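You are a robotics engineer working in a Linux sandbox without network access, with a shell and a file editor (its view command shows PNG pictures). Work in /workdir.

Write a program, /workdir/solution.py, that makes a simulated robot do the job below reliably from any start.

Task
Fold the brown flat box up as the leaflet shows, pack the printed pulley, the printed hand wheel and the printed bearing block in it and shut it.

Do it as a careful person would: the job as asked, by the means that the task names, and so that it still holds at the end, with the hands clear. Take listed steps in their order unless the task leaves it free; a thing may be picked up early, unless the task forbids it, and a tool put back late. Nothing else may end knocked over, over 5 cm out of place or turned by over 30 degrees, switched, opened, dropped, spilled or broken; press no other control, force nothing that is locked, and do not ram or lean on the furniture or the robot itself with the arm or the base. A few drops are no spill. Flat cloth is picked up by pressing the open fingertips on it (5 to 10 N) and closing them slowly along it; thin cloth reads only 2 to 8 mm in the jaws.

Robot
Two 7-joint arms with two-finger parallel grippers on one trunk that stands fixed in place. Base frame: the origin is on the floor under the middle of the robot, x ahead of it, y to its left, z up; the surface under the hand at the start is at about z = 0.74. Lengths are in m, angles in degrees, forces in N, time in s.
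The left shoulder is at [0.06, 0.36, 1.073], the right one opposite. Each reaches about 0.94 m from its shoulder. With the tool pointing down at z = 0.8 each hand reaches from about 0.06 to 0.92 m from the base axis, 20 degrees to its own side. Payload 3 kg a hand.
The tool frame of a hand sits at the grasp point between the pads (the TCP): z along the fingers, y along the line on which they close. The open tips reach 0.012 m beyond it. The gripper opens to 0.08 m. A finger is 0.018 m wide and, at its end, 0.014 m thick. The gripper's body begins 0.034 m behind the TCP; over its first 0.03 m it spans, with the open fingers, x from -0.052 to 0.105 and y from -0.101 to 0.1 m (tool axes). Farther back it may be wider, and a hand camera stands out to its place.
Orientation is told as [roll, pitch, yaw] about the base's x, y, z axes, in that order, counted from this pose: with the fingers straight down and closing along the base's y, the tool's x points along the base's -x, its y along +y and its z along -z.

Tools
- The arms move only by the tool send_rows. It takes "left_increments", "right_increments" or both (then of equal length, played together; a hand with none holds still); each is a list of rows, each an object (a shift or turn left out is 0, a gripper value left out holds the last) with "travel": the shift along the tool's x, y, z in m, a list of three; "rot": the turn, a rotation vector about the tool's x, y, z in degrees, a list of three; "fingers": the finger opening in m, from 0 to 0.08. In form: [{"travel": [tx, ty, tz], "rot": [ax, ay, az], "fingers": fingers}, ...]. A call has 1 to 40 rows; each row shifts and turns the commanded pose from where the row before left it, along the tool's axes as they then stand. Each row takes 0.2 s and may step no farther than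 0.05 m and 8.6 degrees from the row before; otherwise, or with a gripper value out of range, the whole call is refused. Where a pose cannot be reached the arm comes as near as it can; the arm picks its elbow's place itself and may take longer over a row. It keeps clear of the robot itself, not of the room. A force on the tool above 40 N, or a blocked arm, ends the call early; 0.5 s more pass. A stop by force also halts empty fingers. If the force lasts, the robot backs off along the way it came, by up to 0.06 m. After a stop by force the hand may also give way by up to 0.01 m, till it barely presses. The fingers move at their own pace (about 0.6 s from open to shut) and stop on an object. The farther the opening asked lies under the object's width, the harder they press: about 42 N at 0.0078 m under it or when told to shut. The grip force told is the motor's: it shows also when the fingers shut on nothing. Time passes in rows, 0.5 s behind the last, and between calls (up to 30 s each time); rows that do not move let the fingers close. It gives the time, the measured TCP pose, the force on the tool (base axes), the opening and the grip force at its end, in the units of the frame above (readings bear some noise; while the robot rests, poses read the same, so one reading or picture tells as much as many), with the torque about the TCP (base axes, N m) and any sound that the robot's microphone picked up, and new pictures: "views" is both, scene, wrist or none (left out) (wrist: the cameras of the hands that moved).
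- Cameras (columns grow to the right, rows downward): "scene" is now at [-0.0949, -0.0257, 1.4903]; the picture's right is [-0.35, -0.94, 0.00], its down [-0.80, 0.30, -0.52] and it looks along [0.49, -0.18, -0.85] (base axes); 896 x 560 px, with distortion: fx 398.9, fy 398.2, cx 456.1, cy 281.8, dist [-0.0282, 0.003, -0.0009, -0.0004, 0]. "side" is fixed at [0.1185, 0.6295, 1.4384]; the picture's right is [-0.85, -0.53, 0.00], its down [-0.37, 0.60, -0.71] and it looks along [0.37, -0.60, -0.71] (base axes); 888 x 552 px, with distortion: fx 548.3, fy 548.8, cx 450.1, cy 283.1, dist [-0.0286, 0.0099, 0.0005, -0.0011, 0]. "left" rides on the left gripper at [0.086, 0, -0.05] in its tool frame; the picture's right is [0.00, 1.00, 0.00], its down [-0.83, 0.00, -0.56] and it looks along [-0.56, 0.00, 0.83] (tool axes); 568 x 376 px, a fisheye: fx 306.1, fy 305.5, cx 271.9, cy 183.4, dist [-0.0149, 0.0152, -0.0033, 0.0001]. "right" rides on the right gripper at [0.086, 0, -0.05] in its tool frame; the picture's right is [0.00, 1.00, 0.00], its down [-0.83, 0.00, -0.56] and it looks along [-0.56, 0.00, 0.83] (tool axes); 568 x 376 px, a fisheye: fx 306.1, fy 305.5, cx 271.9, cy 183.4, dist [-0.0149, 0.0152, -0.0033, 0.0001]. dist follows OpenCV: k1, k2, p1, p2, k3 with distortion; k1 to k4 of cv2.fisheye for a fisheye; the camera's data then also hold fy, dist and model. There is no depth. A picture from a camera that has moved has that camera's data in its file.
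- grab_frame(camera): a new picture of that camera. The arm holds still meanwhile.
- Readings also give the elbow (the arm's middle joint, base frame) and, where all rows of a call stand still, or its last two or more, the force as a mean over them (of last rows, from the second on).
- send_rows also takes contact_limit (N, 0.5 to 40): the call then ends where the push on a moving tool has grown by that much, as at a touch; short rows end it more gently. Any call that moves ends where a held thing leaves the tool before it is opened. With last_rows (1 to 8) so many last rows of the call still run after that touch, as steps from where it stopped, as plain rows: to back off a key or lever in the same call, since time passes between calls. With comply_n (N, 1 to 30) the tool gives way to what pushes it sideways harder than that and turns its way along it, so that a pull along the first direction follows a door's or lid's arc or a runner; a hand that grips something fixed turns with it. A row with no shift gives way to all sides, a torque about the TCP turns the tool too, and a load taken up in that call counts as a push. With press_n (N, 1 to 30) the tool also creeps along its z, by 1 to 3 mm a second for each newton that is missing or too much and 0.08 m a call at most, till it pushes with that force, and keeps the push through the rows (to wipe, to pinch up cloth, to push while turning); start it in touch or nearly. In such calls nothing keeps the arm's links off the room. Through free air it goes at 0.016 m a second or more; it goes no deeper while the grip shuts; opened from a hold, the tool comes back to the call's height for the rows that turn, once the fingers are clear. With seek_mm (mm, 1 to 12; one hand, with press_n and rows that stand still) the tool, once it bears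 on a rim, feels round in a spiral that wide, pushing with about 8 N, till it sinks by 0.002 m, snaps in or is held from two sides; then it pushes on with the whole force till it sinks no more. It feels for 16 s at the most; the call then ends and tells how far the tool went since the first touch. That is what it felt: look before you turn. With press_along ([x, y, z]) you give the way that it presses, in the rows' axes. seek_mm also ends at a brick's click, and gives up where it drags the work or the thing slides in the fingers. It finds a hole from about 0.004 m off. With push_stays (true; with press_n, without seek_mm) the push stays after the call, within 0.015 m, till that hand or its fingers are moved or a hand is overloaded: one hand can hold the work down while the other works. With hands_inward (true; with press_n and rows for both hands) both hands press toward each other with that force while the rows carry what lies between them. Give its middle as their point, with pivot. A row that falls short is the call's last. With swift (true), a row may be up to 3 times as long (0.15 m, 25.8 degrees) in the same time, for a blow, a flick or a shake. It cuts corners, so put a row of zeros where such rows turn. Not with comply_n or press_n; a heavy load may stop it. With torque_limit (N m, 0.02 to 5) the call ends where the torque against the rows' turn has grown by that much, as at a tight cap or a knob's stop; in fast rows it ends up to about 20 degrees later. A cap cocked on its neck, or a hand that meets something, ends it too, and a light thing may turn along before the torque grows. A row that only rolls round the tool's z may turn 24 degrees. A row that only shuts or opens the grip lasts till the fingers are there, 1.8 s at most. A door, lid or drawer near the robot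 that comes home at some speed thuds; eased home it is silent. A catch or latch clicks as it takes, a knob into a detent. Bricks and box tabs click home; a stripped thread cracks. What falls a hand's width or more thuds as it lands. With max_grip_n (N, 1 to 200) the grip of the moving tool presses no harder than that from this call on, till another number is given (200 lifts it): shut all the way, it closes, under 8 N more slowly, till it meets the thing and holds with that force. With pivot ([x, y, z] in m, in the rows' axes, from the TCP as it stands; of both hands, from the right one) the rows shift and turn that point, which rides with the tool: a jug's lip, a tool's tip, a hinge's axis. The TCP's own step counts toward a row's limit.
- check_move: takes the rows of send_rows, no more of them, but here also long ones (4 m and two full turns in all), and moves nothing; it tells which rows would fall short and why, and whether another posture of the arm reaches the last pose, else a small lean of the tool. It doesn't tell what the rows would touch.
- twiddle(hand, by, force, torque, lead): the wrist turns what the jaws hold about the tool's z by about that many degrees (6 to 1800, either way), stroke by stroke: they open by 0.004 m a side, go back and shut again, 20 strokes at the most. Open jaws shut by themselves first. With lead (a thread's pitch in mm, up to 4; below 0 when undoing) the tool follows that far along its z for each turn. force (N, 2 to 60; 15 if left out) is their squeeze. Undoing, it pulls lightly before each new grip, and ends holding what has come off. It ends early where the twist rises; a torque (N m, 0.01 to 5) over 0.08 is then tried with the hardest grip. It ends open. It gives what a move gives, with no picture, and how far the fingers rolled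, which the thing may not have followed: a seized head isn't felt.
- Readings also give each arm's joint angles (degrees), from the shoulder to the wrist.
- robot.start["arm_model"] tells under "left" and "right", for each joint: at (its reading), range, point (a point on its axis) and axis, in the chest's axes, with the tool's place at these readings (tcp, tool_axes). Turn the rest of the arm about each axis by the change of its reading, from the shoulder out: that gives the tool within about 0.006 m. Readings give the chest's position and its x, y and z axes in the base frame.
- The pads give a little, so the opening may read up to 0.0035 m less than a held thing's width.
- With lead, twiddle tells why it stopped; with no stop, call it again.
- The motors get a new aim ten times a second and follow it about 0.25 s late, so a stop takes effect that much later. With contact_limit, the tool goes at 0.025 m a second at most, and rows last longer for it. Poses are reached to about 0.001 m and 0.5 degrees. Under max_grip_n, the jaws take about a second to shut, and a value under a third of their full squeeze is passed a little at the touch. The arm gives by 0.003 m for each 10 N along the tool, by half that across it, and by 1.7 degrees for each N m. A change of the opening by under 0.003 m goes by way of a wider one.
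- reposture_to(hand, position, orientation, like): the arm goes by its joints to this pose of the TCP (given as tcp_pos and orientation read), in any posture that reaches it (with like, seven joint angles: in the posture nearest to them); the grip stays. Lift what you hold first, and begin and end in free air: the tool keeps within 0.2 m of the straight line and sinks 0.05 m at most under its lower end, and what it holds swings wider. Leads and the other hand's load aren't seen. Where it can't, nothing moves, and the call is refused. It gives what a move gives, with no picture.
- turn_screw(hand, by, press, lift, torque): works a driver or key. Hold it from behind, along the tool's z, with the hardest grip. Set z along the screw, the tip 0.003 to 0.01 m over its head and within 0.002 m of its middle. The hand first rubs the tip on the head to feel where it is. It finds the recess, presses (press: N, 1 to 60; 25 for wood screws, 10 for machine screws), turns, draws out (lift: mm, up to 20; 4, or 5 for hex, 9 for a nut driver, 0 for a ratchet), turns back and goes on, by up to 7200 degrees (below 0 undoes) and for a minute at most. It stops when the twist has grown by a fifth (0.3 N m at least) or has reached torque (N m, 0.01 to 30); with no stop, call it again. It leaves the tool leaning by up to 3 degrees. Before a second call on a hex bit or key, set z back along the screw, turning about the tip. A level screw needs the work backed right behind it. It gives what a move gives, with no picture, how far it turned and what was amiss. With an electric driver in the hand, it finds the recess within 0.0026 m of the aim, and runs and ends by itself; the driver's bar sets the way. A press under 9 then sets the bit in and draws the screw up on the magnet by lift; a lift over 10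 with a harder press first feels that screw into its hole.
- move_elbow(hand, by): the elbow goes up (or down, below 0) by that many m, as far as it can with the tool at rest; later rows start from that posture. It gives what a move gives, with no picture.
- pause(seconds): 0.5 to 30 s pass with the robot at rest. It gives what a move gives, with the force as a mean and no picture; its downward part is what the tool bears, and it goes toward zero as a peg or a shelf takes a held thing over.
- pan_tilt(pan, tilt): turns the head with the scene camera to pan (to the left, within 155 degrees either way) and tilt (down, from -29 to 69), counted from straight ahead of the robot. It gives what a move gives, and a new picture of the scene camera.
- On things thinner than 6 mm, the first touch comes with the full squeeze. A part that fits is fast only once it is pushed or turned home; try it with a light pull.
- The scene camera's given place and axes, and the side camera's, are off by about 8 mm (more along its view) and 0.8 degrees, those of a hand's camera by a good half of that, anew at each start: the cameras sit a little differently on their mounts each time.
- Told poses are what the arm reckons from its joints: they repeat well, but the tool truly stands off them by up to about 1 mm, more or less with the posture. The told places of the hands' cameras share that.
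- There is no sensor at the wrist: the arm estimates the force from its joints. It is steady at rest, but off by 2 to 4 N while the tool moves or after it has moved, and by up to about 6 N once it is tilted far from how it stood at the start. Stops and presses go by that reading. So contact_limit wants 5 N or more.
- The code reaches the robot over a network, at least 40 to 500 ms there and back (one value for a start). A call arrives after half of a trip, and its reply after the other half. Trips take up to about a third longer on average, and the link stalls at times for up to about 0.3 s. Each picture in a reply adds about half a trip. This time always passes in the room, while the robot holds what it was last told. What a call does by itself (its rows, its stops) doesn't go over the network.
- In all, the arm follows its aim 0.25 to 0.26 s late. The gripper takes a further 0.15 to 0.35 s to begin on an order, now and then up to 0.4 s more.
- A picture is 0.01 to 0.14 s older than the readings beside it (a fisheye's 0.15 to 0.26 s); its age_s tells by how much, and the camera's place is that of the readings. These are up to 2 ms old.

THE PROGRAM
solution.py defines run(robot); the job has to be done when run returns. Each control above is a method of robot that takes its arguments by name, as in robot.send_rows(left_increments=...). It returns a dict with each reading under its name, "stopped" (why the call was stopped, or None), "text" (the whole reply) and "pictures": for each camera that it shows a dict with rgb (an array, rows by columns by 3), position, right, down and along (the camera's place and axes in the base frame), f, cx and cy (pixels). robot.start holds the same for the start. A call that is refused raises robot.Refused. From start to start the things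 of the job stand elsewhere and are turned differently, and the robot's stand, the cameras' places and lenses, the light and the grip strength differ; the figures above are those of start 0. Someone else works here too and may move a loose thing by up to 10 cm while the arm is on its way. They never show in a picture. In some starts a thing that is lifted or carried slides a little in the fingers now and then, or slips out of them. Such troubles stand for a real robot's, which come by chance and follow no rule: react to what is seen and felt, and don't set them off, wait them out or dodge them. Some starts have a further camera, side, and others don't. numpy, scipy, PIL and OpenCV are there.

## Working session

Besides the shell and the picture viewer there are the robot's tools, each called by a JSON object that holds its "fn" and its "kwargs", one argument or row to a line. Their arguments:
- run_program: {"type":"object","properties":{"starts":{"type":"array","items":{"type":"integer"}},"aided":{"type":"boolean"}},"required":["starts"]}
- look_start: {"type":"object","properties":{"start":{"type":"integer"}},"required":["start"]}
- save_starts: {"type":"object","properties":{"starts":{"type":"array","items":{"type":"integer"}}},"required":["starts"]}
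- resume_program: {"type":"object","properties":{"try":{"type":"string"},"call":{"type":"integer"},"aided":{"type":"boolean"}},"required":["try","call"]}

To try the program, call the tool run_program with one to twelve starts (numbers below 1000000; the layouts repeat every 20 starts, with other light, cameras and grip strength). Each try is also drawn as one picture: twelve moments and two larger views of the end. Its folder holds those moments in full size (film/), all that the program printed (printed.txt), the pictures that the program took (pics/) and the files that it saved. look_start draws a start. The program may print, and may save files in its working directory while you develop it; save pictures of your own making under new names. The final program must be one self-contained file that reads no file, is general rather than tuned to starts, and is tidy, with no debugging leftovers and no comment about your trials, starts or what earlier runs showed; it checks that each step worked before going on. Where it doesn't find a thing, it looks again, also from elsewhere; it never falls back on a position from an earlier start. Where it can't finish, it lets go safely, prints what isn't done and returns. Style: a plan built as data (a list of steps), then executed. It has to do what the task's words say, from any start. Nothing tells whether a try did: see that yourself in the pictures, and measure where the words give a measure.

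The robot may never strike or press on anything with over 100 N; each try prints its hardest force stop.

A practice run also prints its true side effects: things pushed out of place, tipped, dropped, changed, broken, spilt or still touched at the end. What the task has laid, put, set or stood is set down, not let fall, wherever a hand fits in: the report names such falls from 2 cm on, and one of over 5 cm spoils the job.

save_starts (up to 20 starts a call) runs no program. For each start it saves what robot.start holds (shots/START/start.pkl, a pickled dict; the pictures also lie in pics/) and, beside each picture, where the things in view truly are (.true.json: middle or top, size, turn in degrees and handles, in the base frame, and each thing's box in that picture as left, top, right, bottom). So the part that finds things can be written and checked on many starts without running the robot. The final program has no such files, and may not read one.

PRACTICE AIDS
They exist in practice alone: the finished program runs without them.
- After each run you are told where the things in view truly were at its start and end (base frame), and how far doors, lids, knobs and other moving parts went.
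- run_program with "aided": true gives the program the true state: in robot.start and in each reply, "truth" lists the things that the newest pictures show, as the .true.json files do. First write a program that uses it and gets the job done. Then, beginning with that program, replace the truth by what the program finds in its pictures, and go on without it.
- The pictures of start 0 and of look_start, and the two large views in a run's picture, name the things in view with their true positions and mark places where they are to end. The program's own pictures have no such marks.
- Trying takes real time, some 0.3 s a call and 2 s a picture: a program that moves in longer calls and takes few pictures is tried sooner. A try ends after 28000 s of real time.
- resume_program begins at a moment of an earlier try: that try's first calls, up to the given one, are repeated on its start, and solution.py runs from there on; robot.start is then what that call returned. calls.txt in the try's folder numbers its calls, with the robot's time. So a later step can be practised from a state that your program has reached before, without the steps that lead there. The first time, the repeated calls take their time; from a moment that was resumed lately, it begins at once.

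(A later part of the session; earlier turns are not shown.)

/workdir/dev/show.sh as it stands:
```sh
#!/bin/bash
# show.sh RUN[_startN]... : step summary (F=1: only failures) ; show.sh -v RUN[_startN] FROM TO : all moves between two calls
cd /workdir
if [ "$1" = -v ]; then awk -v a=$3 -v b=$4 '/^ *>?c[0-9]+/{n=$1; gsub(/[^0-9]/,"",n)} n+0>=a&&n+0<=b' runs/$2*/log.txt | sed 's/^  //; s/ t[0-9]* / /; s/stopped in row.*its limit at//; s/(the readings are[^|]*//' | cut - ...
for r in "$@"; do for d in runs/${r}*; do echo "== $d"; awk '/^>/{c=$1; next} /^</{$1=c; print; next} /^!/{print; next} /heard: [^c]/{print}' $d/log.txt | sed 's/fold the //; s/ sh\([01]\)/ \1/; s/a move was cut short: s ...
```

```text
truly, parts that move: brown flat box back wall turns from 90 (shut) to 0 (open) degrees: -0 at the start, -1.5 to 90.6 on the way, 87.7 at the end; brown flat box right back ear turns from 90 (shut) to 0 (open) degrees: 0 at the start, -5.6 to 150.6 on the way, 89.5 at the end; brown flat box right side turns from 90 (shut) to 0 (open) degrees: 0 at the start, 0 to 137.3 on the way, 89.6 at the end; brown flat box lid turns from 90 (shut) to 0 (open) degrees: 0 at the start, -0.9 to 94.5 on the way, 94.5 at the end; brown flat box right lid wing turns from 90 (shut) to 0 (open) degrees: 0 at the start, 0 to 158.1 on the way, 91.8 at the end; brown flat box left back ear turns from 90 (shut) to 0 (open) degrees: 0 at the start, -8.9 to 150.7 on the way, 89.5 at the end; brown flat box inner wall turns from 90 (shut) to 0 (open) degrees: 0 at the start, -0.6 to 107.3 on the way, 91.7 at the end; brown flat box left side turns from 90 (shut) to 0 (open) degrees: 0 at the start, 0 to 138.9 on the way, 90.4 at the end
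The box is folded, packed and shut.

start 116: the program ran to its end; ended at 1027 s after 533 calls; force stops 0; side effects: none; picture: runs/057_start116/film.png
truly, at the start (base frame, m): brown flat box middle [0.441, 0.073, 0.741], turned -8.0 degrees; printed pulley middle [0.598, -0.199, 0.75], turned 79.0 degrees; brown flat box inside top [0.441, 0.075, 0.743], turned -8.0 degrees; printed hand wheel middle [0.49, -0.208, 0.75], turned 126.0 degrees; printed bearing block middle [0.356, -0.19, 0.75], turned 83.0 degrees; brown flat box right back ear middle [0.569, 0.172, 0.741], turned to 0.0 degrees (shut 90.0, open 0.0); box leaflet middle [0.825, 0.062, 0.873], turned -99.0 degrees; brown flat box right side middle [0.552, 0.056, 0.741], turned to 0.0 degrees (shut 90.0, open 0.0); brown flat box right lid wing middle [0.576, 0.288, 0.741], turned to 0.0 degrees (shut 90.0, open 0.0); brown flat box back wall middle [0.458, 0.189, 0.741], turned to -0.0 degrees (shut 90.0, open 0.0); brown flat box inner wall middle [0.415, -0.1, 0.741], turned to 0.0 degrees (shut 90.0, open 0.0); cloth tray middle [0.55, -0.46, 0.76], turned -90.0 degrees; brown flat box wall top middle [0.42, -0.072, 0.741], turned to -0.0 degrees (shut 90.0, open 0.0); brown flat box right front ear middle [0.535, -0.06, 0.741], turned to -0.0 degrees (shut 90.0, open 0.0); brown flat box lid middle [0.475, 0.3, 0.741], turned to 0.0 degrees (shut 90.0, open 0.0); brown flat box front wall middle [0.424, -0.043, 0.741], turned to -0.0 degrees (shut 90.0, open 0.0)
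truly, at the end (base frame, m): brown flat box middle [0.469, -0.07, 0.741], turned 0.0 degrees; printed pulley middle [0.428, -0.046, 0.753], turned 73.0 degrees; brown flat box inside top [0.469, -0.069, 0.743], turned 0.0 degrees; printed hand wheel middle [0.507, -0.045, 0.753], turned 109.0 degrees; printed bearing block middle [0.471, -0.101, 0.753], turned 1.0 degrees; brown flat box wall top middle [0.47, -0.159, 0.793], turned to 88.6 degrees (shut 90.0, open 0.0); brown flat box right front ear middle [0.527, -0.159, 0.767], turned to 89.6 degrees (shut 90.0, open 0.0); brown flat box front wall middle [0.47, -0.162, 0.767], turned to 89.4 degrees (shut 90.0, open 0.0); brown flat box inner wall middle [0.47, -0.155, 0.768], turned to 90.6 degrees (shut 90.0, open 0.0); brown flat box lid flap middle [0.47, -0.151, 0.765], turned to 85.3 degrees (shut 90.0, open 0.0); cloth tray middle [0.55, -0.46, 0.76], turned -90.0 degrees; brown flat box left front ear middle [0.413, -0.159, 0.767], turned to 89.6 degrees (shut 90.0, open 0.0); brown flat box right side middle [0.556, -0.07, 0.767], turned to 89.6 degrees (shut 90.0, open 0.0); brown flat box lid middle [0.469, -0.063, 0.789], turned to 94.5 degrees (shut 90.0, open 0.0); brown flat box right lid wing middle [0.55, -0.066, 0.769], turned to 93.3 degrees (shut 90.0, open 0.0); brown flat box left lid wing middle [0.389, -0.067, 0.769], turned to 93.7 degrees (shut 90.0, open 0.0)
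truly, parts that move: brown flat box right back ear turns from 90 (shut) to 0 (open) degrees: 0 at the start, -10.9 to 150.8 on the way, 89.6 at the end; brown flat box right side turns from 90 (shut) to 0 (open) degrees: 0 at the start, 0 to 139.9 on the way, 89.6 at the end; brown flat box right lid wing turns from 90 (shut) to 0 (open) degrees: 0 at the start, -0.1 to 157.9 on the way, 93.3 at the end; brown flat box back wall turns from 90 (shut) to 0 (open) degrees: -0 at the start, -1.5 to 90.5 on the way, 87.7 at the end; brown flat box inner wall turns from 90 (shut) to 0 (open) degrees: 0 at the start, -0.3 to 107.1 on the way, 90.6 at the end; brown flat box wall top turns from 90 (shut) to 0 (open) degrees: -0 at the start, -0.6 to 98.3 on the way, 88.6 at the end; brown flat box right front ear turns from 90 (shut) to 0 (open) degrees: -0 at the start, -10.9 to 149.7 on the way, 89.6 at the end; brown flat box lid turns from 90 (shut) to 0 (open) degrees: 0 at the start, -0.9 to 94.5 on the way, 94.5 at the end
The box is folded, packed and shut.

start 100: the program ran to its end; ended at 1017 s after 535 calls; force stops 0; side effects: none; picture: runs/057_start100/film.png
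truly, at the start (base frame, m): brown flat box middle [0.352, 0.003, 0.741], turned 2.0 degrees; printed pulley middle [0.533, -0.24, 0.75], turned 66.0 degrees; brown flat box inside top [0.352, 0.004, 0.743], turned 2.0 degrees; printed hand wheel middle [0.552, -0.126, 0.75], turned -145.0 degrees; printed bearing block middle [0.328, -0.26, 0.75], turned 156.0 degrees; brown flat box right side middle [0.464, 0.007, 0.741], turned to 0.0 degrees (shut 90.0, open 0.0); cloth tray middle [0.5, -0.51, 0.76], turned -90.0 degrees; brown flat box right back ear middle [0.46, 0.123, 0.741], turned to 0.0 degrees (shut 90.0, open 0.0); brown flat box back wall middle [0.348, 0.12, 0.741], turned to -0.0 degrees (shut 90.0, open 0.0); brown flat box inner wall middle [0.358, -0.172, 0.741], turned to 0.0 degrees (shut 90.0, open 0.0); brown flat box right front ear middle [0.468, -0.111, 0.741], turned to -0.0 degrees (shut 90.0, open 0.0); brown flat box wall top middle [0.357, -0.143, 0.741], turned to -0.0 degrees (shut 90.0, open 0.0); brown flat box left side middle [0.24, -0.001, 0.741], turned to -0.0 degrees (shut 90.0, open 0.0); brown flat box left back ear middle [0.236, 0.115, 0.741], turned to 0.0 degrees (shut 90.0, open 0.0); brown flat box front wall middle [0.356, -0.114, 0.741], turned to -0.0 degrees (shut 90.0, open 0.0); brown flat box lid middle [0.344, 0.232, 0.741], turned to 0.0 degrees (shut 90.0, open 0.0)
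truly, at the end (base frame, m): brown flat box middle [0.47, -0.076, 0.741], turned 0.0 degrees; printed pulley middle [0.426, -0.051, 0.753], turned 66.0 degrees; brown flat box inside top [0.47, -0.074, 0.743], turned 0.0 degrees; printed hand wheel middle [0.506, -0.051, 0.753], turned -146.0 degrees; printed bearing block middle [0.468, -0.106, 0.753], turned 179.0 degrees; brown flat box wall top middle [0.47, -0.164, 0.793], turned to 88.6 degrees (shut 90.0, open 0.0); brown flat box right front ear middle [0.528, -0.164, 0.767], turned to 89.6 degrees (shut 90.0, open 0.0); brown flat box front wall middle [0.47, -0.168, 0.767], turned to 89.4 degrees (shut 90.0, open 0.0); brown flat box inner wall middle [0.47, -0.16, 0.768], turned to 90.6 degrees (shut 90.0, open 0.0); brown flat box lid flap middle [0.47, -0.156, 0.765], turned to 85.5 degrees (shut 90.0, open 0.0); brown flat box left front ear middle [0.413, -0.164, 0.767], turned to 89.6 degrees (shut 90.0, open 0.0); brown flat box right side middle [0.557, -0.075, 0.767], turned to 89.6 degrees (shut 90.0, open 0.0); brown flat box lid middle [0.47, -0.069, 0.789], turned to 94.3 degrees (shut 90.0, open 0.0); brown flat box right lid wing middle [0.551, -0.071, 0.769], turned to 92.8 degrees (shut 90.0, open 0.0); cloth tray middle [0.5, -0.51, 0.76], turned -90.0 degrees; brown flat box left lid wing middle [0.389, -0.072, 0.769], turned to 92.3 degrees (shut 90.0, open 0.0)
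truly, parts that move: brown flat box right side turns from 90 (shut) to 0 (open) degrees: 0 at the start, 0 to 142.8 on the way, 89.6 at the end; brown flat box right back ear turns from 90 (shut) to 0 (open) degrees: 0 at the start, -18.6 to 150.4 on the way, 89.9 at the end; brown flat box back wall turns from 90 (shut) to 0 (open) degrees: -0 at the start, -1.6 to 90.5 on the way, 87.9 at the end; brown flat box inner wall turns from 90 (shut) to 0 (open) degrees: 0 at the start, -0.8 to 107.9 on the way, 90.6 at the end; brown flat box right front ear turns from 90 (shut) to 0 (open) degrees: -0 at the start, -18.6 to 151.2 on the way, 89.6 at the end; brown flat box wall top turns from 90 (shut) to 0 (open) degrees: -0 at the start, -1.1 to 98.2 on the way, 88.6 at the end; brown flat box left side turns from 90 (shut) to 0 (open) degrees: -0 at the start, -0 to 143.6 on the way, 89.1 at the end; brown flat box left back ear turns from 90 (shut) to 0 (open) degrees: 0 at the start, -20.6 to 150.7 on the way, 89.9 at the end
The box is folded, packed and shut.

start 101: the program ran to its end; ended at 1036 s after 514 calls; force stops 0; side effects: none; picture: runs/057_start101/film.png
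truly, at the start (base frame, m): brown flat box middle [0.525, 0.082, 0.741], turned 32.0 degrees; printed pulley middle [0.72, -0.213, 0.75], turned 57.0 degrees; brown flat box inside top [0.524, 0.083, 0.743], turned 32.0 degrees; printed hand wheel middle [0.568, -0.245, 0.75], turned -73.0 degrees; printed bearing block middle [0.542, -0.161, 0.75], turned 73.0 degrees; brown flat box back wall middle [0.462, 0.181, 0.741], turned to -0.0 degrees (shut 90.0, open 0.0); brown flat box right back ear middle [0.556, 0.24, 0.741], turned to 0.0 degrees (shut 90.0, open 0.0); brown flat box right side middle [0.619, 0.142, 0.741], turned to -0.0 degrees (shut 90.0, open 0.0); brown flat box left back ear middle [0.367, 0.12, 0.741], turned to 0.0 degrees (shut 90.0, open 0.0); cloth tray middle [0.65, -0.46, 0.76], turned -90.0 degrees; brown flat box lid middle [0.402, 0.275, 0.741], turned to -0.0 degrees (shut 90.0, open 0.0); brown flat box left side middle [0.43, 0.022, 0.741], turned to 0.0 degrees (shut 90.0, open 0.0); brown flat box right lid wing middle [0.486, 0.333, 0.741], turned to 0.0 degrees (shut 90.0, open 0.0); brown flat box front wall middle [0.588, -0.017, 0.741], turned to -0.0 degrees (shut 90.0, open 0.0); brown flat box left lid wing middle [0.314, 0.223, 0.741], turned to 0.0 degrees (shut 90.0, open 0.0); brown flat box right front ear middle [0.682, 0.043, 0.741], turned to -0.0 degrees (shut 90.0, open 0.0)
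truly, at the end (base frame, m): brown flat box middle [0.471, -0.076, 0.741], turned 0.0 degrees; printed pulley middle [0.431, -0.05, 0.753], turned 50.0 degrees; brown flat box inside top [0.471, -0.074, 0.743], turned 0.0 degrees; printed hand wheel middle [0.509, -0.05, 0.753], turned -65.0 degrees; printed bearing block middle [0.467, -0.106, 0.753], turned 0.0 degrees; brown flat box wall top middle [0.47, -0.165, 0.793], turned to 88.9 degrees (shut 90.0, open 0.0); brown flat box right front ear middle [0.528, -0.165, 0.767], turned to 89.6 degrees (shut 90.0, open 0.0); brown flat box front wall middle [0.47, -0.168, 0.767], turned to 89.4 degrees (shut 90.0, open 0.0); brown flat box inner wall middle [0.47, -0.161, 0.768], turned to 90.3 degrees (shut 90.0, open 0.0); brown flat box lid flap middle [0.47, -0.156, 0.766], turned to 86.0 degrees (shut 90.0, open 0.0); brown flat box left front ear middle [0.413, -0.164, 0.767], turned to 89.6 degrees (shut 90.0, open 0.0); cloth tray middle [0.65, -0.46, 0.76], turned -90.0 degrees; brown flat box right side middle [0.557, -0.076, 0.767], turned to 89.6 degrees (shut 90.0, open 0.0); brown flat box right lid wing middle [0.552, -0.072, 0.769], turned to 92.7 degrees (shut 90.0, open 0.0); brown flat box lid middle [0.471, -0.069, 0.79], turned to 93.9 degrees (shut 90.0, open 0.0); brown flat box left lid wing middle [0.389, -0.072, 0.769], turned to 92.1 degrees (shut 90.0, open 0.0)
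truly, parts that move: brown flat box back wall turns from 90 (shut) to 0 (open) degrees: -0 at the start, -0.9 to 90.5 on the way, 88.1 at the end; brown flat box right back ear turns from 90 (shut) to 0 (open) degrees: 0 at the start, -8.6 to 151.4 on the way, 90.1 at the end; brown flat box right side turns from 90 (shut) to 0 (open) degrees: -0 at the start, -0 to 138.8 on the way, 89.6 at the end; brown flat box left back ear turns from 90 (shut) to 0 (open) degrees: 0 at the start, -11.8 to 151.2 on the way, 90.1 at the end; brown flat box lid turns from 90 (shut) to 0 (open) degrees: -0 at the start, -0.9 to 93.9 on the way, 93.9 at the end; brown flat box left side turns from 90 (shut) to 0 (open) degrees: 0 at the start, 0 to 140.3 on the way, 89.2 at the end; brown flat box right lid wing turns from 90 (shut) to 0 (open) degrees: 0 at the start, 0 to 156.8 on the way, 92.7 at the end; brown flat box front wall turns from 90 (shut) to 0 (open) degrees: -0 at the start, -0.8 to 90.5 on the way, 89.4 at the end
The box is folded, packed and shut.

start 102: the program ran to its end; ended at 972 s after 525 calls; force stops 0; side effects: none; picture: runs/057_start102/film.png
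truly, at the start (base frame, m): brown flat box middle [0.466, 0.125, 0.741], turned 25.0 degrees; printed pulley middle [0.415, -0.152, 0.75], turned 15.0 degrees; brown flat box inside top [0.465, 0.127, 0.743], turned 25.0 degrees; printed hand wheel middle [0.559, -0.13, 0.75], turned 149.0 degrees; printed bearing block middle [0.698, -0.115, 0.75], turned -3.0 degrees; brown flat box right back ear middle [0.519, 0.278, 0.741], turned to 0.0 degrees (shut 90.0, open 0.0); brown flat box right side middle [0.568, 0.172, 0.741], turned to -0.0 degrees (shut 90.0, open 0.0); box leaflet middle [0.841, 0.249, 0.873], turned -107.0 degrees; brown flat box right lid wing middle [0.462, 0.379, 0.741], turned to 0.0 degrees (shut 90.0, open 0.0); brown flat box back wall middle [0.417, 0.232, 0.741], turned to -0.0 degrees (shut 90.0, open 0.0); cloth tray middle [0.6, -0.36, 0.76], turned -90.0 degrees; brown flat box right front ear middle [0.616, 0.065, 0.741], turned to -0.0 degrees (shut 90.0, open 0.0); brown flat box lid middle [0.37, 0.334, 0.741], turned to -0.0 degrees (shut 90.0, open 0.0); brown flat box left front ear middle [0.413, -0.028, 0.741], turned to -0.0 degrees (shut 90.0, open 0.0); brown flat box inner wall middle [0.538, -0.034, 0.741], turned to -0.0 degrees (shut 90.0, open 0.0); brown flat box front wall middle [0.514, 0.018, 0.741], turned to -0.0 degrees (shut 90.0, open 0.0)
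truly, at the end (base frame, m): brown flat box middle [0.471, -0.018, 0.741], turned 0.0 degrees; printed pulley middle [0.428, 0.008, 0.753], turned 11.0 degrees; brown flat box inside top [0.471, -0.016, 0.743], turned 0.0 degrees; printed hand wheel middle [0.508, 0.01, 0.753], turned 145.0 degrees; printed bearing block middle [0.47, -0.047, 0.753], turned 0.0 degrees; cloth tray middle [0.6, -0.36, 0.76], turned -90.0 degrees; brown flat box wall top middle [0.471, -0.106, 0.793], turned to 89.4 degrees (shut 90.0, open 0.0); brown flat box right front ear middle [0.529, -0.106, 0.767], turned to 89.6 degrees (shut 90.0, open 0.0); brown flat box front wall middle [0.471, -0.11, 0.767], turned to 89.4 degrees (shut 90.0, open 0.0); brown flat box inner wall middle [0.471, -0.103, 0.767], turned to 89.8 degrees (shut 90.0, open 0.0); brown flat box lid flap middle [0.471, -0.098, 0.765], turned to 86.5 degrees (shut 90.0, open 0.0); brown flat box left front ear middle [0.414, -0.106, 0.767], turned to 89.6 degrees (shut 90.0, open 0.0); brown flat box right side middle [0.558, -0.018, 0.767], turned to 89.5 degrees (shut 90.0, open 0.0); brown flat box lid middle [0.471, -0.012, 0.789], turned to 93.4 degrees (shut 90.0, open 0.0); brown flat box right lid wing middle [0.552, -0.014, 0.769], turned to 93.0 degrees (shut 90.0, open 0.0); brown flat box left lid wing middle [0.39, -0.015, 0.769], turned to 93.2 degrees (shut 90.0, open 0.0)
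truly, parts that move: brown flat box right back ear turns from 90 (shut) to 0 (open) degrees: 0 at the start, -9.7 to 151.9 on the way, 89.5 at the end; brown flat box right side turns from 90 (shut) to 0 (open) degrees: -0 at the start, -0 to 139.3 on the way, 89.5 at the end; brown flat box right lid wing turns from 90 (shut) to 0 (open) degrees: 0 at the start, 0 to 157.5 on the way, 93 at the end; brown flat box back wall turns from 90 (shut) to 0 (open) degrees: -0 at the start, -1.1 to 90.5 on the way, 88.5 at the end; brown flat box right front ear turns from 90 (shut) to 0 (open) degrees: -0 at the start, -9.7 to 150.1 on the way, 89.6 at the end; brown flat box lid turns from 90 (shut) to 0 (open) degrees: -0 at the start, -0.8 to 93.4 on the way, 93.4 at the end; brown flat box left front ear turns from 90 (shut) to 0 (open) degrees: -0 at the start, -13 to 150.3 on the way, 89.6 at the end; brown flat box inner wall turns from 90 (shut) to 0 (open) degrees: -0 at the start, -0.7 to 107.8 on the way, 89.8 at the end
The box is folded, packed and shut.

start 104: the program ran to its end; ended at 1003 s after 547 calls; force stops 0; side effects: none; picture: runs/057_start104/film.png
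truly, at the start (base frame, m): brown flat box middle [0.518, 0.104, 0.741], turned -8.0 degrees; printed pulley middle [0.4, -0.256, 0.75], turned -48.0 degrees; brown flat box inside top [0.518, 0.106, 0.743], turned -8.0 degrees; printed hand wheel middle [0.506, -0.191, 0.75], turned 146.0 degrees; printed bearing block middle [0.721, -0.093, 0.75], turned 88.0 degrees; cloth tray middle [0.6, -0.46, 0.76], turned -90.0 degrees; brown flat box back wall middle [0.535, 0.22, 0.741], turned to -0.0 degrees (shut 90.0, open 0.0); brown flat box right side middle [0.629, 0.088, 0.741], turned to 0.0 degrees (shut 90.0, open 0.0); brown flat box right back ear middle [0.646, 0.203, 0.741], turned to 0.0 degrees (shut 90.0, open 0.0); brown flat box left side middle [0.407, 0.12, 0.741], turned to 0.0 degrees (shut 90.0, open 0.0); brown flat box left back ear middle [0.424, 0.236, 0.741], turned to 0.0 degrees (shut 90.0, open 0.0); brown flat box front wall middle [0.501, -0.012, 0.741], turned to -0.0 degrees (shut 90.0, open 0.0); brown flat box lid middle [0.551, 0.331, 0.741], turned to 0.0 degrees (shut 90.0, open 0.0); brown flat box right front ear middle [0.612, -0.029, 0.741], turned to -0.0 degrees (shut 90.0, open 0.0); brown flat box right lid wing middle [0.652, 0.319, 0.741], turned to 0.0 degrees (shut 90.0, open 0.0); brown flat box wall top middle [0.497, -0.041, 0.741], turned to -0.0 degrees (shut 90.0, open 0.0)
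truly, at the end (base frame, m): brown flat box middle [0.47, -0.074, 0.741], turned 0.0 degrees; printed pulley middle [0.428, -0.047, 0.753], turned -40.0 degrees; brown flat box inside top [0.47, -0.073, 0.743], turned 0.0 degrees; printed hand wheel middle [0.507, -0.047, 0.753], turned 139.0 degrees; printed bearing block middle [0.466, -0.103, 0.753], turned -1.0 degrees; brown flat box wall top middle [0.47, -0.163, 0.793], turned to 89.3 degrees (shut 90.0, open 0.0); brown flat box right front ear middle [0.528, -0.163, 0.767], turned to 89.6 degrees (shut 90.0, open 0.0); brown flat box front wall middle [0.47, -0.166, 0.767], turned to 89.4 degrees (shut 90.0, open 0.0); brown flat box inner wall middle [0.47, -0.159, 0.767], turned to 89.9 degrees (shut 90.0, open 0.0); brown flat box lid flap middle [0.47, -0.155, 0.765], turned to 85.7 degrees (shut 90.0, open 0.0); cloth tray middle [0.6, -0.46, 0.76], turned -90.0 degrees; brown flat box left front ear middle [0.413, -0.163, 0.767], turned to 89.6 degrees (shut 90.0, open 0.0); brown flat box right side middle [0.557, -0.074, 0.767], turned to 89.6 degrees (shut 90.0, open 0.0); brown flat box lid middle [0.47, -0.068, 0.789], turned to 94.1 degrees (shut 90.0, open 0.0); brown flat box right lid wing middle [0.552, -0.07, 0.769], turned to 92.5 degrees (shut 90.0, open 0.0); brown flat box left lid wing middle [0.389, -0.07, 0.769], turned to 92.3 degrees (shut 90.0, open 0.0)
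truly, parts that move: brown flat box back wall turns from 90 (shut) to 0 (open) degrees: -0 at the start, -1.3 to 90.5 on the way, 88 at the end; brown flat box right side turns from 90 (shut) to 0 (open) degrees: 0 at the start, 0 to 141.4 on the way, 89.6 at the end; brown flat box right back ear turns from 90 (shut) to 0 (open) degrees: 0 at the start, -14.1 to 152.2 on the way, 89.5 at the end; brown flat box left side turns from 90 (shut) to 0 (open) degrees: 0 at the start, 0 to 142.2 on the way, 89.7 at the end; brown flat box left back ear turns from 90 (shut) to 0 (open) degrees: 0 at the start, -16.9 to 150.3 on the way, 89.5 at the end; brown flat box front wall turns from 90 (shut) to 0 (open) degrees: -0 at the start, -1 to 90.6 on the way, 89.4 at the end; brown flat box lid turns from 90 (shut) to 0 (open) degrees: 0 at the start, -0.9 to 94.1 on the way, 94.1 at the end; brown flat box right front ear turns from 90 (shut) to 0 (open) degrees: -0 at the start, -14.1 to 150.2 on the way, 89.6 at the end
pack the pulley: the pulley is not in the jaws
The box is folded, packed and shut.

start 105: the program ran to its end; ended at 951 s after 526 calls; force stops 1, the hardest at 40 N; side effects: none; picture: runs/057_start105/film.png
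truly, at the start (base frame, m): brown flat box middle [0.555, 0.124, 0.741], turned 6.0 degrees; printed pulley middle [0.663, -0.203, 0.75], turned -30.0 degrees; brown flat box inside top [0.555, 0.126, 0.743], turned 6.0 degrees; printed hand wheel middle [0.558, -0.196, 0.75], turned 151.0 degrees; printed bearing block middle [0.431, -0.112, 0.75], turned -19.0 degrees; brown flat box back wall middle [0.544, 0.241, 0.741], turned to -0.0 degrees (shut 90.0, open 0.0); brown flat box right side middle [0.667, 0.135, 0.741], turned to 0.0 degrees (shut 90.0, open 0.0); brown flat box left side middle [0.443, 0.113, 0.741], turned to 0.0 degrees (shut 90.0, open 0.0); brown flat box right back ear middle [0.655, 0.251, 0.741], turned to 0.0 degrees (shut 90.0, open 0.0); brown flat box left back ear middle [0.432, 0.229, 0.741], turned to 0.0 degrees (shut 90.0, open 0.0); brown flat box front wall middle [0.567, 0.007, 0.741], turned to -0.0 degrees (shut 90.0, open 0.0); brown flat box wall top middle [0.569, -0.021, 0.741], turned to -0.0 degrees (shut 90.0, open 0.0); brown flat box right front ear middle [0.678, 0.018, 0.741], turned to -0.0 degrees (shut 90.0, open 0.0); brown flat box lid middle [0.533, 0.352, 0.741], turned to 0.0 degrees (shut 90.0, open 0.0); brown flat box left front ear middle [0.455, -0.004, 0.741], turned to -0.0 degrees (shut 90.0, open 0.0); brown flat box inner wall middle [0.572, -0.05, 0.741], turned to 0.0 degrees (shut 90.0, open 0.0)
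truly, at the end (base frame, m): brown flat box middle [0.472, -0.073, 0.741], turned 0.0 degrees; printed pulley middle [0.429, -0.046, 0.753], turned -37.0 degrees; brown flat box inside top [0.472, -0.071, 0.743], turned 0.0 degrees; printed hand wheel middle [0.508, -0.046, 0.753], turned 145.0 degrees; printed bearing block middle [0.472, -0.101, 0.753], turned 0.0 degrees; brown flat box wall top middle [0.473, -0.161, 0.793], turned to 88.4 degrees (shut 90.0, open 0.0); brown flat box right front ear middle [0.53, -0.161, 0.767], turned to 89.6 degrees (shut 90.0, open 0.0); brown flat box front wall middle [0.473, -0.165, 0.767], turned to 89.4 degrees (shut 90.0, open 0.0); brown flat box inner wall middle [0.473, -0.157, 0.768], turned to 90.8 degrees (shut 90.0, open 0.0); brown flat box lid flap middle [0.473, -0.153, 0.765], turned to 85.3 degrees (shut 90.0, open 0.0); brown flat box left front ear middle [0.416, -0.162, 0.767], turned to 89.6 degrees (shut 90.0, open 0.0); cloth tray middle [0.65, -0.46, 0.76], turned -90.0 degrees; brown flat box right side middle [0.559, -0.072, 0.767], turned to 89.6 degrees (shut 90.0, open 0.0); brown flat box lid middle [0.472, -0.066, 0.789], turned to 94.5 degrees (shut 90.0, open 0.0); brown flat box right lid wing middle [0.553, -0.068, 0.769], turned to 92.1 degrees (shut 90.0, open 0.0); brown flat box left lid wing middle [0.391, -0.069, 0.769], turned to 92.8 degrees (shut 90.0, open 0.0)
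truly, parts that move: brown flat box back wall turns from 90 (shut) to 0 (open) degrees: -0 at the start, -0.6 to 90.5 on the way, 87.7 at the end; brown flat box right side turns from 90 (shut) to 0 (open) degrees: 0 at the start, 0 to 141.2 on the way, 89.6 at the end; brown flat box left side turns from 90 (shut) to 0 (open) degrees: 0 at the start, 0 to 140 on the way, 90.1 at the end; brown flat box right back ear turns from 90 (shut) to 0 (open) degrees: 0 at the start, -13.7 to 151.7 on the way, 89.6 at the end; brown flat box left back ear turns from 90 (shut) to 0 (open) degrees: 0 at the start, -11.1 to 150.7 on the way, 89.5 at the end; brown flat box front wall turns from 90 (shut) to 0 (open) degrees: -0 at the start, -2.6 to 91.2 on the way, 89.4 at the end; brown flat box wall top turns from 90 (shut) to 0 (open) degrees: -0 at the start, -0.9 to 98.3 on the way, 88.4 at the end; brown flat box right front ear turns from 90 (shut) to 0 (open) degrees: -0 at the start, -13.7 to 150.7 on the way, 89.6 at the end
The box is folded, packed and shut.

start 106: the program ran to its end; ended at 947 s after 528 calls; force stops 0; side effects: none; picture: runs/057_start106/film.png
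truly, at the start (base frame, m): brown flat box middle [0.473, 0.158, 0.741], turned 23.0 degrees; printed pulley middle [0.465, -0.104, 0.75], turned -101.0 degrees; brown flat box inside top [0.472, 0.16, 0.743], turned 23.0 degrees; printed hand wheel middle [0.62, -0.118, 0.75], turned -46.0 degrees; printed bearing block middle [0.377, -0.167, 0.75], turned -99.0 degrees; box leaflet middle [0.747, 0.258, 0.873], turned -84.0 degrees; brown flat box right side middle [0.576, 0.202, 0.741], turned to 0.0 degrees (shut 90.0, open 0.0); brown flat box right back ear middle [0.531, 0.309, 0.741], turned to 0.0 degrees (shut 90.0, open 0.0); brown flat box right front ear middle [0.622, 0.093, 0.741], turned to -0.0 degrees (shut 90.0, open 0.0); brown flat box inner wall middle [0.541, -0.003, 0.741], turned to 0.0 degrees (shut 90.0, open 0.0); cloth tray middle [0.55, -0.41, 0.76], turned -90.0 degrees; brown flat box wall top middle [0.53, 0.024, 0.741], turned to -0.0 degrees (shut 90.0, open 0.0); brown flat box back wall middle [0.428, 0.267, 0.741], turned to -0.0 degrees (shut 90.0, open 0.0); brown flat box front wall middle [0.518, 0.05, 0.741], turned to -0.0 degrees (shut 90.0, open 0.0); brown flat box right lid wing middle [0.477, 0.412, 0.741], turned to 0.0 degrees (shut 90.0, open 0.0); brown flat box left front ear middle [0.415, 0.007, 0.741], turned to -0.0 degrees (shut 90.0, open 0.0)
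truly, at the end (base frame, m): brown flat box middle [0.471, -0.064, 0.741], turned 0.0 degrees; printed pulley middle [0.43, -0.037, 0.753], turned -105.0 degrees; brown flat box inside top [0.471, -0.062, 0.743], turned 0.0 degrees; printed hand wheel middle [0.509, -0.039, 0.753], turned -47.0 degrees; printed bearing block middle [0.468, -0.094, 0.753], turned 179.0 degrees; brown flat box wall top middle [0.471, -0.152, 0.793], turned to 88.9 degrees (shut 90.0, open 0.0); cloth tray middle [0.55, -0.41, 0.76], turned -90.0 degrees; brown flat box right front ear middle [0.528, -0.152, 0.767], turned to 89.6 degrees (shut 90.0, open 0.0); brown flat box front wall middle [0.471, -0.156, 0.767], turned to 89.4 degrees (shut 90.0, open 0.0); brown flat box inner wall middle [0.471, -0.148, 0.767], turned to 90.3 degrees (shut 90.0, open 0.0); brown flat box lid flap middle [0.471, -0.144, 0.766], turned to 85.8 degrees (shut 90.0, open 0.0); brown flat box left front ear middle [0.413, -0.152, 0.767], turned to 89.6 degrees (shut 90.0, open 0.0); brown flat box right side middle [0.558, -0.064, 0.767], turned to 89.5 degrees (shut 90.0, open 0.0); brown flat box lid middle [0.471, -0.057, 0.79], turned to 94.0 degrees (shut 90.0, open 0.0); brown flat box right lid wing middle [0.552, -0.06, 0.769], turned to 91.5 degrees (shut 90.0, open 0.0); box leaflet middle [0.747, 0.258, 0.873], turned -84.0 degrees
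truly, parts that move: brown flat box right side turns from 90 (shut) to 0 (open) degrees: 0 at the start, 0 to 142 on the way, 89.5 at the end; brown flat box right back ear turns from 90 (shut) to 0 (open) degrees: 0 at the start, -16.3 to 150.8 on the way, 90 at the end; brown flat box right front ear turns from 90 (shut) to 0 (open) degrees: -0 at the start, -16.4 to 150.6 on the way, 89.6 at the end; brown flat box inner wall turns from 90 (shut) to 0 (open) degrees: 0 at the start, -0.7 to 108.1 on the way, 90.3 at the end; brown flat box wall top turns from 90 (shut) to 0 (open) degrees: -0 at the start, -1 to 97.8 on the way, 88.9 at the end; brown flat box back wall turns from 90 (shut) to 0 (open) degrees: -0 at the start, -1.7 to 90.5 on the way, 87.9 at the end; brown flat box front wall turns from 90 (shut) to 0 (open) degrees: -0 at the start, -0.1 to 91 on the way, 89.4 at the end; brown flat box right lid wing turns from 90 (shut) to 0 (open) degrees: 0 at the start, 0 to 155.3 on the way, 91.5 at the end
The box is folded, packed and shut.

start 109: the program ran to its end; ended at 1121 s after 554 calls; force stops 1, the hardest at 40 N; side effects: none; picture: runs/057_start109/film.png
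truly, at the start (base frame, m): brown flat box middle [0.425, 0.117, 0.741], turned 10.0 degrees; printed pulley middle [0.607, -0.095, 0.75], turned -88.0 degrees; brown flat box inside top [0.425, 0.119, 0.743], turned 10.0 degrees; printed hand wheel middle [0.494, -0.201, 0.75], turned -50.0 degrees; printed bearing block middle [0.665, -0.013, 0.75], turned 104.0 degrees; box leaflet middle [0.768, 0.288, 0.873], turned -107.0 degrees; cloth tray middle [0.55, -0.36, 0.76], turned -90.0 degrees; brown flat box right side middle [0.536, 0.137, 0.741], turned to 0.0 degrees (shut 90.0, open 0.0); brown flat box right back ear middle [0.514, 0.252, 0.741], turned to 0.0 degrees (shut 90.0, open 0.0); brown flat box inner wall middle [0.456, -0.054, 0.741], turned to 0.0 degrees (shut 90.0, open 0.0); brown flat box right front ear middle [0.556, 0.022, 0.741], turned to -0.0 degrees (shut 90.0, open 0.0); brown flat box wall top middle [0.451, -0.026, 0.741], turned to -0.0 degrees (shut 90.0, open 0.0); brown flat box back wall middle [0.404, 0.233, 0.741], turned to -0.0 degrees (shut 90.0, open 0.0); brown flat box right lid wing middle [0.484, 0.364, 0.741], turned to 0.0 degrees (shut 90.0, open 0.0); brown flat box front wall middle [0.446, 0.002, 0.741], turned to -0.0 degrees (shut 90.0, open 0.0); brown flat box lid middle [0.384, 0.343, 0.741], turned to 0.0 degrees (shut 90.0, open 0.0)
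truly, at the end (base frame, m): brown flat box middle [0.471, -0.012, 0.741], turned 1.0 degrees; printed pulley middle [0.43, 0.011, 0.753], turned -89.0 degrees; brown flat box inside top [0.471, -0.011, 0.743], turned 1.0 degrees; printed hand wheel middle [0.507, 0.013, 0.753], turned -81.0 degrees; printed bearing block middle [0.471, -0.043, 0.753], turned 1.0 degrees; cloth tray middle [0.55, -0.36, 0.76], turned -90.0 degrees; brown flat box wall top middle [0.473, -0.101, 0.793], turned to 87.3 degrees (shut 90.0, open 0.0); brown flat box right front ear middle [0.53, -0.1, 0.767], turned to 89.6 degrees (shut 90.0, open 0.0); brown flat box front wall middle [0.473, -0.104, 0.767], turned to 89.4 degrees (shut 90.0, open 0.0); brown flat box inner wall middle [0.472, -0.097, 0.768], turned to 91.9 degrees (shut 90.0, open 0.0); brown flat box lid flap middle [0.472, -0.093, 0.765], turned to 85.8 degrees (shut 90.0, open 0.0); brown flat box left front ear middle [0.415, -0.102, 0.767], turned to 89.6 degrees (shut 90.0, open 0.0); box leaflet middle [0.768, 0.288, 0.873], turned -107.0 degrees; brown flat box right side middle [0.558, -0.011, 0.767], turned to 89.6 degrees (shut 90.0, open 0.0); brown flat box lid middle [0.471, -0.006, 0.789], turned to 94.0 degrees (shut 90.0, open 0.0); brown flat box right lid wing middle [0.552, -0.007, 0.769], turned to 92.9 degrees (shut 90.0, open 0.0)
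truly, parts that move: brown flat box right side turns from 90 (shut) to 0 (open) degrees: 0 at the start, 0 to 141.6 on the way, 89.6 at the end; brown flat box right back ear turns from 90 (shut) to 0 (open) degrees: 0 at the start, -14.6 to 150.3 on the way, 89.7 at the end; brown flat box inner wall turns from 90 (shut) to 0 (open) degrees: 0 at the start, -0.4 to 107.7 on the way, 91.9 at the end; brown flat box right front ear turns from 90 (shut) to 0 (open) degrees: -0 at the start, -14.6 to 151.5 on the way, 89.6 at the end; brown flat box wall top turns from 90 (shut) to 0 (open) degrees: -0 at the start, -0.6 to 98.3 on the way, 87.3 at the end; brown flat box back wall turns from 90 (shut) to 0 (open) degrees: -0 at the start, -1.7 to 90.5 on the way, 88.1 at the end; brown flat box right lid wing turns from 90 (shut) to 0 (open) degrees: 0 at the start, 0 to 156.9 on the way, 92.9 at the end; brown flat box front wall turns from 90 (shut) to 0 (open) degrees: -0 at the start, -0.1 to 90.9 on the way, 89.4 at the end
The box is folded, packed and shut.

start 117: the program ran to its end; ended at 1102 s after 540 calls; force stops 0; side effects: none; picture: runs/057_start117/film.png
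truly, at the start (base frame, m): brown flat box middle [0.541, 0.047, 0.741], turned -6.0 degrees; printed pulley middle [0.489, -0.195, 0.75], turned 79.0 degrees; brown flat box inside top [0.541, 0.048, 0.743], turned -6.0 degrees; printed hand wheel middle [0.329, -0.038, 0.75], turned 79.0 degrees; printed bearing block middle [0.318, -0.224, 0.75], turned -141.0 degrees; cloth tray middle [0.55, -0.41, 0.76], turned -90.0 degrees; brown flat box lid middle [0.566, 0.274, 0.741], turned to 0.0 degrees (shut 90.0, open 0.0); brown flat box back wall middle [0.554, 0.163, 0.741], turned to -0.0 degrees (shut 90.0, open 0.0); brown flat box right lid wing middle [0.668, 0.267, 0.741], turned to 0.0 degrees (shut 90.0, open 0.0); brown flat box left lid wing middle [0.465, 0.289, 0.741], turned to 0.0 degrees (shut 90.0, open 0.0); brown flat box right back ear middle [0.665, 0.15, 0.741], turned to 0.0 degrees (shut 90.0, open 0.0); brown flat box left back ear middle [0.443, 0.175, 0.741], turned to 0.0 degrees (shut 90.0, open 0.0); box leaflet middle [0.817, 0.159, 0.873], turned -97.0 degrees; brown flat box lid flap middle [0.578, 0.381, 0.741], turned to 0.0 degrees (shut 90.0, open 0.0); brown flat box right side middle [0.653, 0.034, 0.741], turned to 0.0 degrees (shut 90.0, open 0.0); tray panel middle [0.705, -0.64, 0.765], turned -90.0 degrees
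truly, at the end (base frame, m): brown flat box middle [0.469, -0.072, 0.741], turned 0.0 degrees; printed pulley middle [0.427, -0.046, 0.753], turned 74.0 degrees; brown flat box inside top [0.469, -0.071, 0.743], turned 0.0 degrees; printed hand wheel middle [0.508, -0.044, 0.753], turned 74.0 degrees; printed bearing block middle [0.467, -0.101, 0.753], turned -180.0 degrees; brown flat box wall top middle [0.469, -0.161, 0.793], turned to 89.1 degrees (shut 90.0, open 0.0); brown flat box right front ear middle [0.527, -0.161, 0.767], turned to 89.6 degrees (shut 90.0, open 0.0); cloth tray middle [0.55, -0.41, 0.76], turned -90.0 degrees; brown flat box front wall middle [0.469, -0.164, 0.767], turned to 89.4 degrees (shut 90.0, open 0.0); brown flat box inner wall middle [0.469, -0.157, 0.767], turned to 90.1 degrees (shut 90.0, open 0.0); brown flat box lid flap middle [0.469, -0.152, 0.765], turned to 85.2 degrees (shut 90.0, open 0.0); brown flat box left front ear middle [0.412, -0.161, 0.767], turned to 89.6 degrees (shut 90.0, open 0.0); brown flat box right side middle [0.556, -0.072, 0.767], turned to 89.6 degrees (shut 90.0, open 0.0); brown flat box right lid wing middle [0.55, -0.068, 0.769], turned to 93.5 degrees (shut 90.0, open 0.0); brown flat box lid middle [0.469, -0.065, 0.789], turned to 94.5 degrees (shut 90.0, open 0.0); brown flat box left lid wing middle [0.388, -0.068, 0.769], turned to 92.2 degrees (shut 90.0, open 0.0)
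truly, parts that move: brown flat box lid turns from 90 (shut) to 0 (open) degrees: 0 at the start, -0.9 to 94.5 on the way, 94.5 at the end; brown flat box back wall turns from 90 (shut) to 0 (open) degrees: -0 at the start, -1.3 to 90.5 on the way, 87.7 at the end; brown flat box right lid wing turns from 90 (shut) to 0 (open) degrees: 0 at the start, 0 to 158.1 on the way, 93.5 at the end; brown flat box left lid wing turns from 90 (shut) to 0 (open) degrees: 0 at the start, 0 to 155.7 on the way, 92.2 at the end; brown flat box right back ear turns from 90 (shut) to 0 (open) degrees: 0 at the start, -9.6 to 150.8 on the way, 89.5 at the end; brown flat box left back ear turns from 90 (shut) to 0 (open) degrees: 0 at the start, -8.7 to 150.5 on the way, 89.5 at the end; brown flat box lid flap turns from 90 (shut) to 0 (open) degrees: 0 at the start, 0 to 111.7 on the way, 85.2 at the end; brown flat box right side turns from 90 (shut) to 0 (open) degrees: 0 at the start, 0 to 139.2 on the way, 89.6 at the end
The box is folded, packed and shut.
```

```bash
cd /workdir; for f in core vision steps plan; do cp dev/$f.py dev/${f}_v7.py; done; F=1 dev/show.sh 057; grep -B2 -A2 "STOP stopped.*limit" runs/057_*/log.txt | sed 's/stopped in row//; s/the force on the tool passed its limit//; s/(the readings are[^|]*//' | cut -c6-210
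```

```text
== runs/057_start100
! The box is folded, packed and shut.
== runs/057_start101
! The box is folded, packed and shut.
== runs/057_start102
! The box is folded, packed and shut.
== runs/057_start104
! pack the pulley: the pulley is not in the jaws
>c289 FAIL pack the pulley 0.93 (0.452 0.121 6) err[-0 -1] -0.3 top=78/90 part [-76 -321] true [-77 -318 10]
! The box is folded, packed and shut.
== runs/057_start105
! The box is folded, packed and shut.
== runs/057_start106
! The box is folded, packed and shut.
== runs/057_start109
! The box is folded, packed and shut.
== runs/057_start111
>c488 FAIL raise the back wall and shut the lid 0.97 (0.470 -0.082 -1) err[0 1] 0.3 Rfe=84/90 top=82/88 flap=63/46 bw=54/78
! The box is folded, packed and shut.
== runs/057_start112
! raise the back wall and shut the lid: injected abort
>c481 FAIL raise the back wall and shut the lid 0.94 (0.473 -0.095 1) err[-5 -1] -0.1 top=82/90 bw=46/65 lid=36/45
! The box is folded, packed and shut.
== runs/057_start113
>c496 FAIL raise the back wall and shut the lid 0.94 (0.470 -0.082 -0) err[-0 0] 0.5 top=74/88 flap=63/46 bw=53/77
>c536 FAIL raise the back wall and shut the lid 0.89 (0.472 -0.098 -2) err[-0 1] 0.7 top=74/88 flap=62/36 bw=52/77
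! The box is folded, packed and shut.
== runs/057_start116
! The box is folded, packed and shut.
== runs/057_start117
! The box is folded, packed and shut.
057_start105/log.txt-  c508 t910 lean_lid L[1.4 70.3 78.3] e[1.4 -0.8 1.8] F[1 1 3] w79.9  | Lbe=90 Rbe=90 box=[0 1 0] y-0 t0 bw=90 lid=44
057_start105/log.txt-  c509 t910 lean_lid L[1.8 65.2 72.8] e[1.8 -0.0 1.6] F[1 5 3] w79.9  | lid=49
057_start105/log.txt:  c510 t912 tuck_flap R[0.3 -85.6 58.0] e[0.0 0.0 0.0] F[1 2 3] w14.1 STOP  3 (right hand):  at 40 N | box=[1 0 0] y-0 t0
057_start105/log.txt-  c511 t912 tuck_flap L[-0.0 65.0 71.3] e[-0.0 -0.2 0.1] F[2 3 1] w79.9  | 
057_start105/log.txt-  c512 t913 tuck_flap R[-2.2 -83.1 60.1] e[-0.2 0.6 -0.9] F[3 0 -1]  | 

057_start109/log.txt-  c536 t1076 lean_lid L[0.9 70.3 77.8] e[0.9 -0.7 1.3] F[-2 -1 1] w80.1  | Lbe=90 Rbe=90 bw=90 lid=45
057_start109/log.txt-  c537 t1078 lean_lid L[1.4 66.4 72.4] e[1.4 1.1 1.2] F[-1 3 4] w80.1  | lid=49
057_start109/log.txt:  c538 t1079 tuck_flap R[-0.5 -86.8 57.9] e[0.0 0.0 0.0] F[2 1 4] w14.3 STOP  3 (right hand):  at 40 N | box=[-1 -0 0] y0 t0
057_start109/log.txt-  c539 t1080 tuck_flap L[-0.3 65.6 71.5] e[-0.3 0.3 0.3] F[1 -1 -0] w79.9  | box=[1 1 0] y1 t0
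057_start109/log.txt-  c540 t1081 tuck_flap R[-2.3 -84.1 59.9] e[0.1 0.7 -1.1] F[0 3 1]  | box=[-0 -0 0] y1 t0
```

```bash
cd /workdir; for s in 100 102 116 111 113; do echo == $s; grep "tuck_flap\|prop_back" runs/057_start$s/log.txt | sed 's/^  //; s/ t[0-9]* tuck_flap//; s/ y-\?[0-9] t0//; s/[LR]be=[0-9]* //g; s/ w[78][0-9.]*//; s/ e\[[^]]*\]//g' | cut -c1-110 | { [ $s -gt 110 -a $s != 116 ] && tail -16 || head -10; }; done
```

```text
== 100
c521 R[-1.7 -84.2 59.9] F[-1 -1 -2]  | box=[2 -1 0]
c522 R[0.6 -157.8 92.1] F[-0 -1 -2]  | box=[2 -2 0]
c523 L[1.6 61.8 49.8] F[1 -1 1]  | box=[2 -3 0] lid=70
c524 R[-0.2 -126.0 95.7] F[-0 -2 -1]  | 
c525 R[-0.5 -87.0 61.1] F[-1 -6 -3]  | flap=100 lid=69
c526 L[1.3 60.6 44.7] F[2 2 2]  | flap=108 lid=78
c527 L[0.9 59.1 40.7] F[0 1 2] R[-0.1 -91.6 61.1] F[-1 0 -1]  | bw=88 flap=93 lid=84
c528 R[-0.7 -143.7 61.4] F[-2 -1 -0]  | flap=92 lid=85
c529 L[1.4 53.5 43.4] F[2 3 1]  | box=[2 -5 0] flap=87 lid=93
c531 L[0.7 53.9 53.7] F[0 0 -2]  | flap=86 lid=94
== 102
c511 R[-1.7 -83.9 61.3] F[2 1 2]  | 
c512 R[-0.3 -158.0 92.0] F[1 1 3]  | box=[-1 -2 0]
c513 L[-0.5 62.2 49.7] F[0 2 3]  | box=[-2 -3 0] lid=70
c514 R[0.1 -126.8 96.1] F[0 3 3]  | 
c515 R[0.5 -87.4 62.0] F[-2 -1 1]  | flap=102 lid=69
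c516 L[0.5 61.4 46.9] F[-2 1 3]  | box=[-1 -4 0] flap=108 lid=74
c517 L[0.6 60.6 43.5] F[-1 3 8] R[0.5 -92.2 61.5] F[-1 -2 0]  | flap=103 lid=79
c518 R[0.5 -143.7 62.9] F[-1 0 1]  | box=[-1 -5 0] flap=95 lid=82
c519 L[0.3 54.0 43.8] F[-1 4 5]  | box=[-1 -8 0] bw=90 flap=88 lid=92
c521 L[-0.6 54.1 53.7] F[-0 2 -1]  | bw=88 flap=86 lid=93
== 116
c519 R[-2.9 -84.8 60.1] F[2 -1 -0]  | Rfe=90 box=[-3 0 0] fw=89
c520 R[-0.1 -159.1 91.5] F[1 -2 -1]  | box=[-3 -1 0]
c521 L[1.5 61.9 50.0] F[-1 0 -0]  | lid=71
c522 R[0.0 -125.8 95.9] F[-0 -1 0]  | 
c523 R[-0.1 -86.0 61.9] F[2 -1 1]  | box=[-3 0 0] bw=88 flap=102 lid=74
c524 L[1.1 60.1 46.2] F[0 2 2]  | box=[-3 -1 0] bw=90 flap=106 lid=78
c525 L[1.2 59.3 43.0] F[1 2 3] R[0.1 -91.3 61.9] F[1 -0 -1]  | bw=89 flap=94 lid=82
c526 R[0.4 -142.8 63.0] F[3 2 -2]  | lid=84
c527 L[1.2 53.5 43.6] F[-1 -0 2]  | box=[-3 -2 0] bw=88 flap=86 lid=94
c529 L[0.6 53.7 55.0] F[1 0 -2]  | flap=85
== 111
c524 L[-0.1 54.0 55.2] F[2 1 0]  | flap=45 lid=82
c525 L[0.2 54.7 134.8] F[-0 1 -0]  | bw=78 lid=57
c535 t960 prop_back L[-30.2 231.4 36.5] F[1 1 1]  | box=[0 1 1] bw=52
c536 t965 prop_back L[-30.6 107.0 49.2] F[-0 3 0]  | box=[0 1 2] y0 t1 bw=85
c537 t972 prop_back L[-1.1 65.1 70.9] F[-0 4 -1]  | box=[0 0 1] y0 t1 bw=89 flap=54 lid=52
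c538 R[-2.7 -84.8 61.3] F[1 0 1]  | box=[-0 -9 0] bw=81 lid=59
c539 R[0.4 -159.0 92.3] F[1 -1 4]  | 
c540 L[-1.4 61.6 48.8] F[-1 1 1]  | Rw=92 bw=86 lid=75
c541 R[0.5 -126.3 95.9] F[2 -2 2]  | 
c542 R[0.4 -86.8 61.8] F[-1 -4 2]  | box=[-1 -1 0] flap=98 lid=78
c543 L[-1.4 60.8 43.0] F[-2 6 -1]  | Lw=91 box=[-1 0 0] bw=87 flap=94 lid=84
c544 L[-1.1 59.0 40.8] F[-0 3 2] R[0.1 -91.3 62.0] F[0 -2 3]  | box=[-1 -1 0] flap=91 lid=86
c545 R[0.1 -142.9 62.5] F[0 0 0]  | box=[-1 -2 0]
c546 L[-1.1 53.6 42.8] F[-2 3 5]  | box=[0 -2 0] bw=90 flap=88 lid=92
c548 L[-1.9 53.7 52.7] F[1 5 -1]  | box=[0 -3 0] bw=88 flap=85 lid=94
c549 L[-1.6 53.1 133.1] F[0 3 -0]  | 
== 113
c555 L[0.4 54.1 51.9] F[-0 2 3]  | box=[2 -14 0] flap=36 lid=85
c556 L[-0.1 54.2 131.8] F[-2 1 -1]  | box=[2 -15 0] bw=77 lid=57
c565 t1147 prop_back L[-28.7 230.7 38.3] F[-2 3 -0]  | box=[-0 1 1] bw=52
c566 t1153 prop_back L[-28.7 106.9 50.6] F[-0 5 1]  | box=[-0 1 2] y1 t1 bw=86
c567 t1159 prop_back L[-0.0 65.8 72.7] F[1 4 1]  | bw=89
c568 R[-2.4 -84.2 60.7] F[-2 -0 0]  | box=[-1 -9 0] bw=80 lid=59 top=88
c569 R[-0.6 -159.1 91.6] F[-2 -1 1]  | 
c570 L[-0.3 61.5 50.6] F[-1 2 2]  | Lw=91 bw=85 lid=74
c571 R[-0.0 -125.8 96.4] F[-2 -1 0]  | 
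c572 R[0.1 -86.5 62.5] F[-1 -5 -1]  | box=[-1 -8 0] flap=102 lid=72
c573 L[0.8 60.2 48.0] F[-0 3 5]  | box=[0 -9 0] bw=87 flap=113 lid=76
c574 L[0.4 59.6 42.6] F[0 6 3] R[-0.2 -91.3 62.1] F[-1 -4 1]  | box=[0 -7 0] flap=106 lid=84
c575 R[0.6 -142.3 63.0] F[-3 -1 1]  | flap=92
c576 L[-0.3 53.7 43.5] F[-2 1 3]  | box=[0 -9 0] bw=88 flap=85 lid=94
c578 L[-0.5 53.5 54.7] F[-2 2 2]  | 
c579 L[-1.5 53.4 135.1] F[-1 4 1]  | 
```

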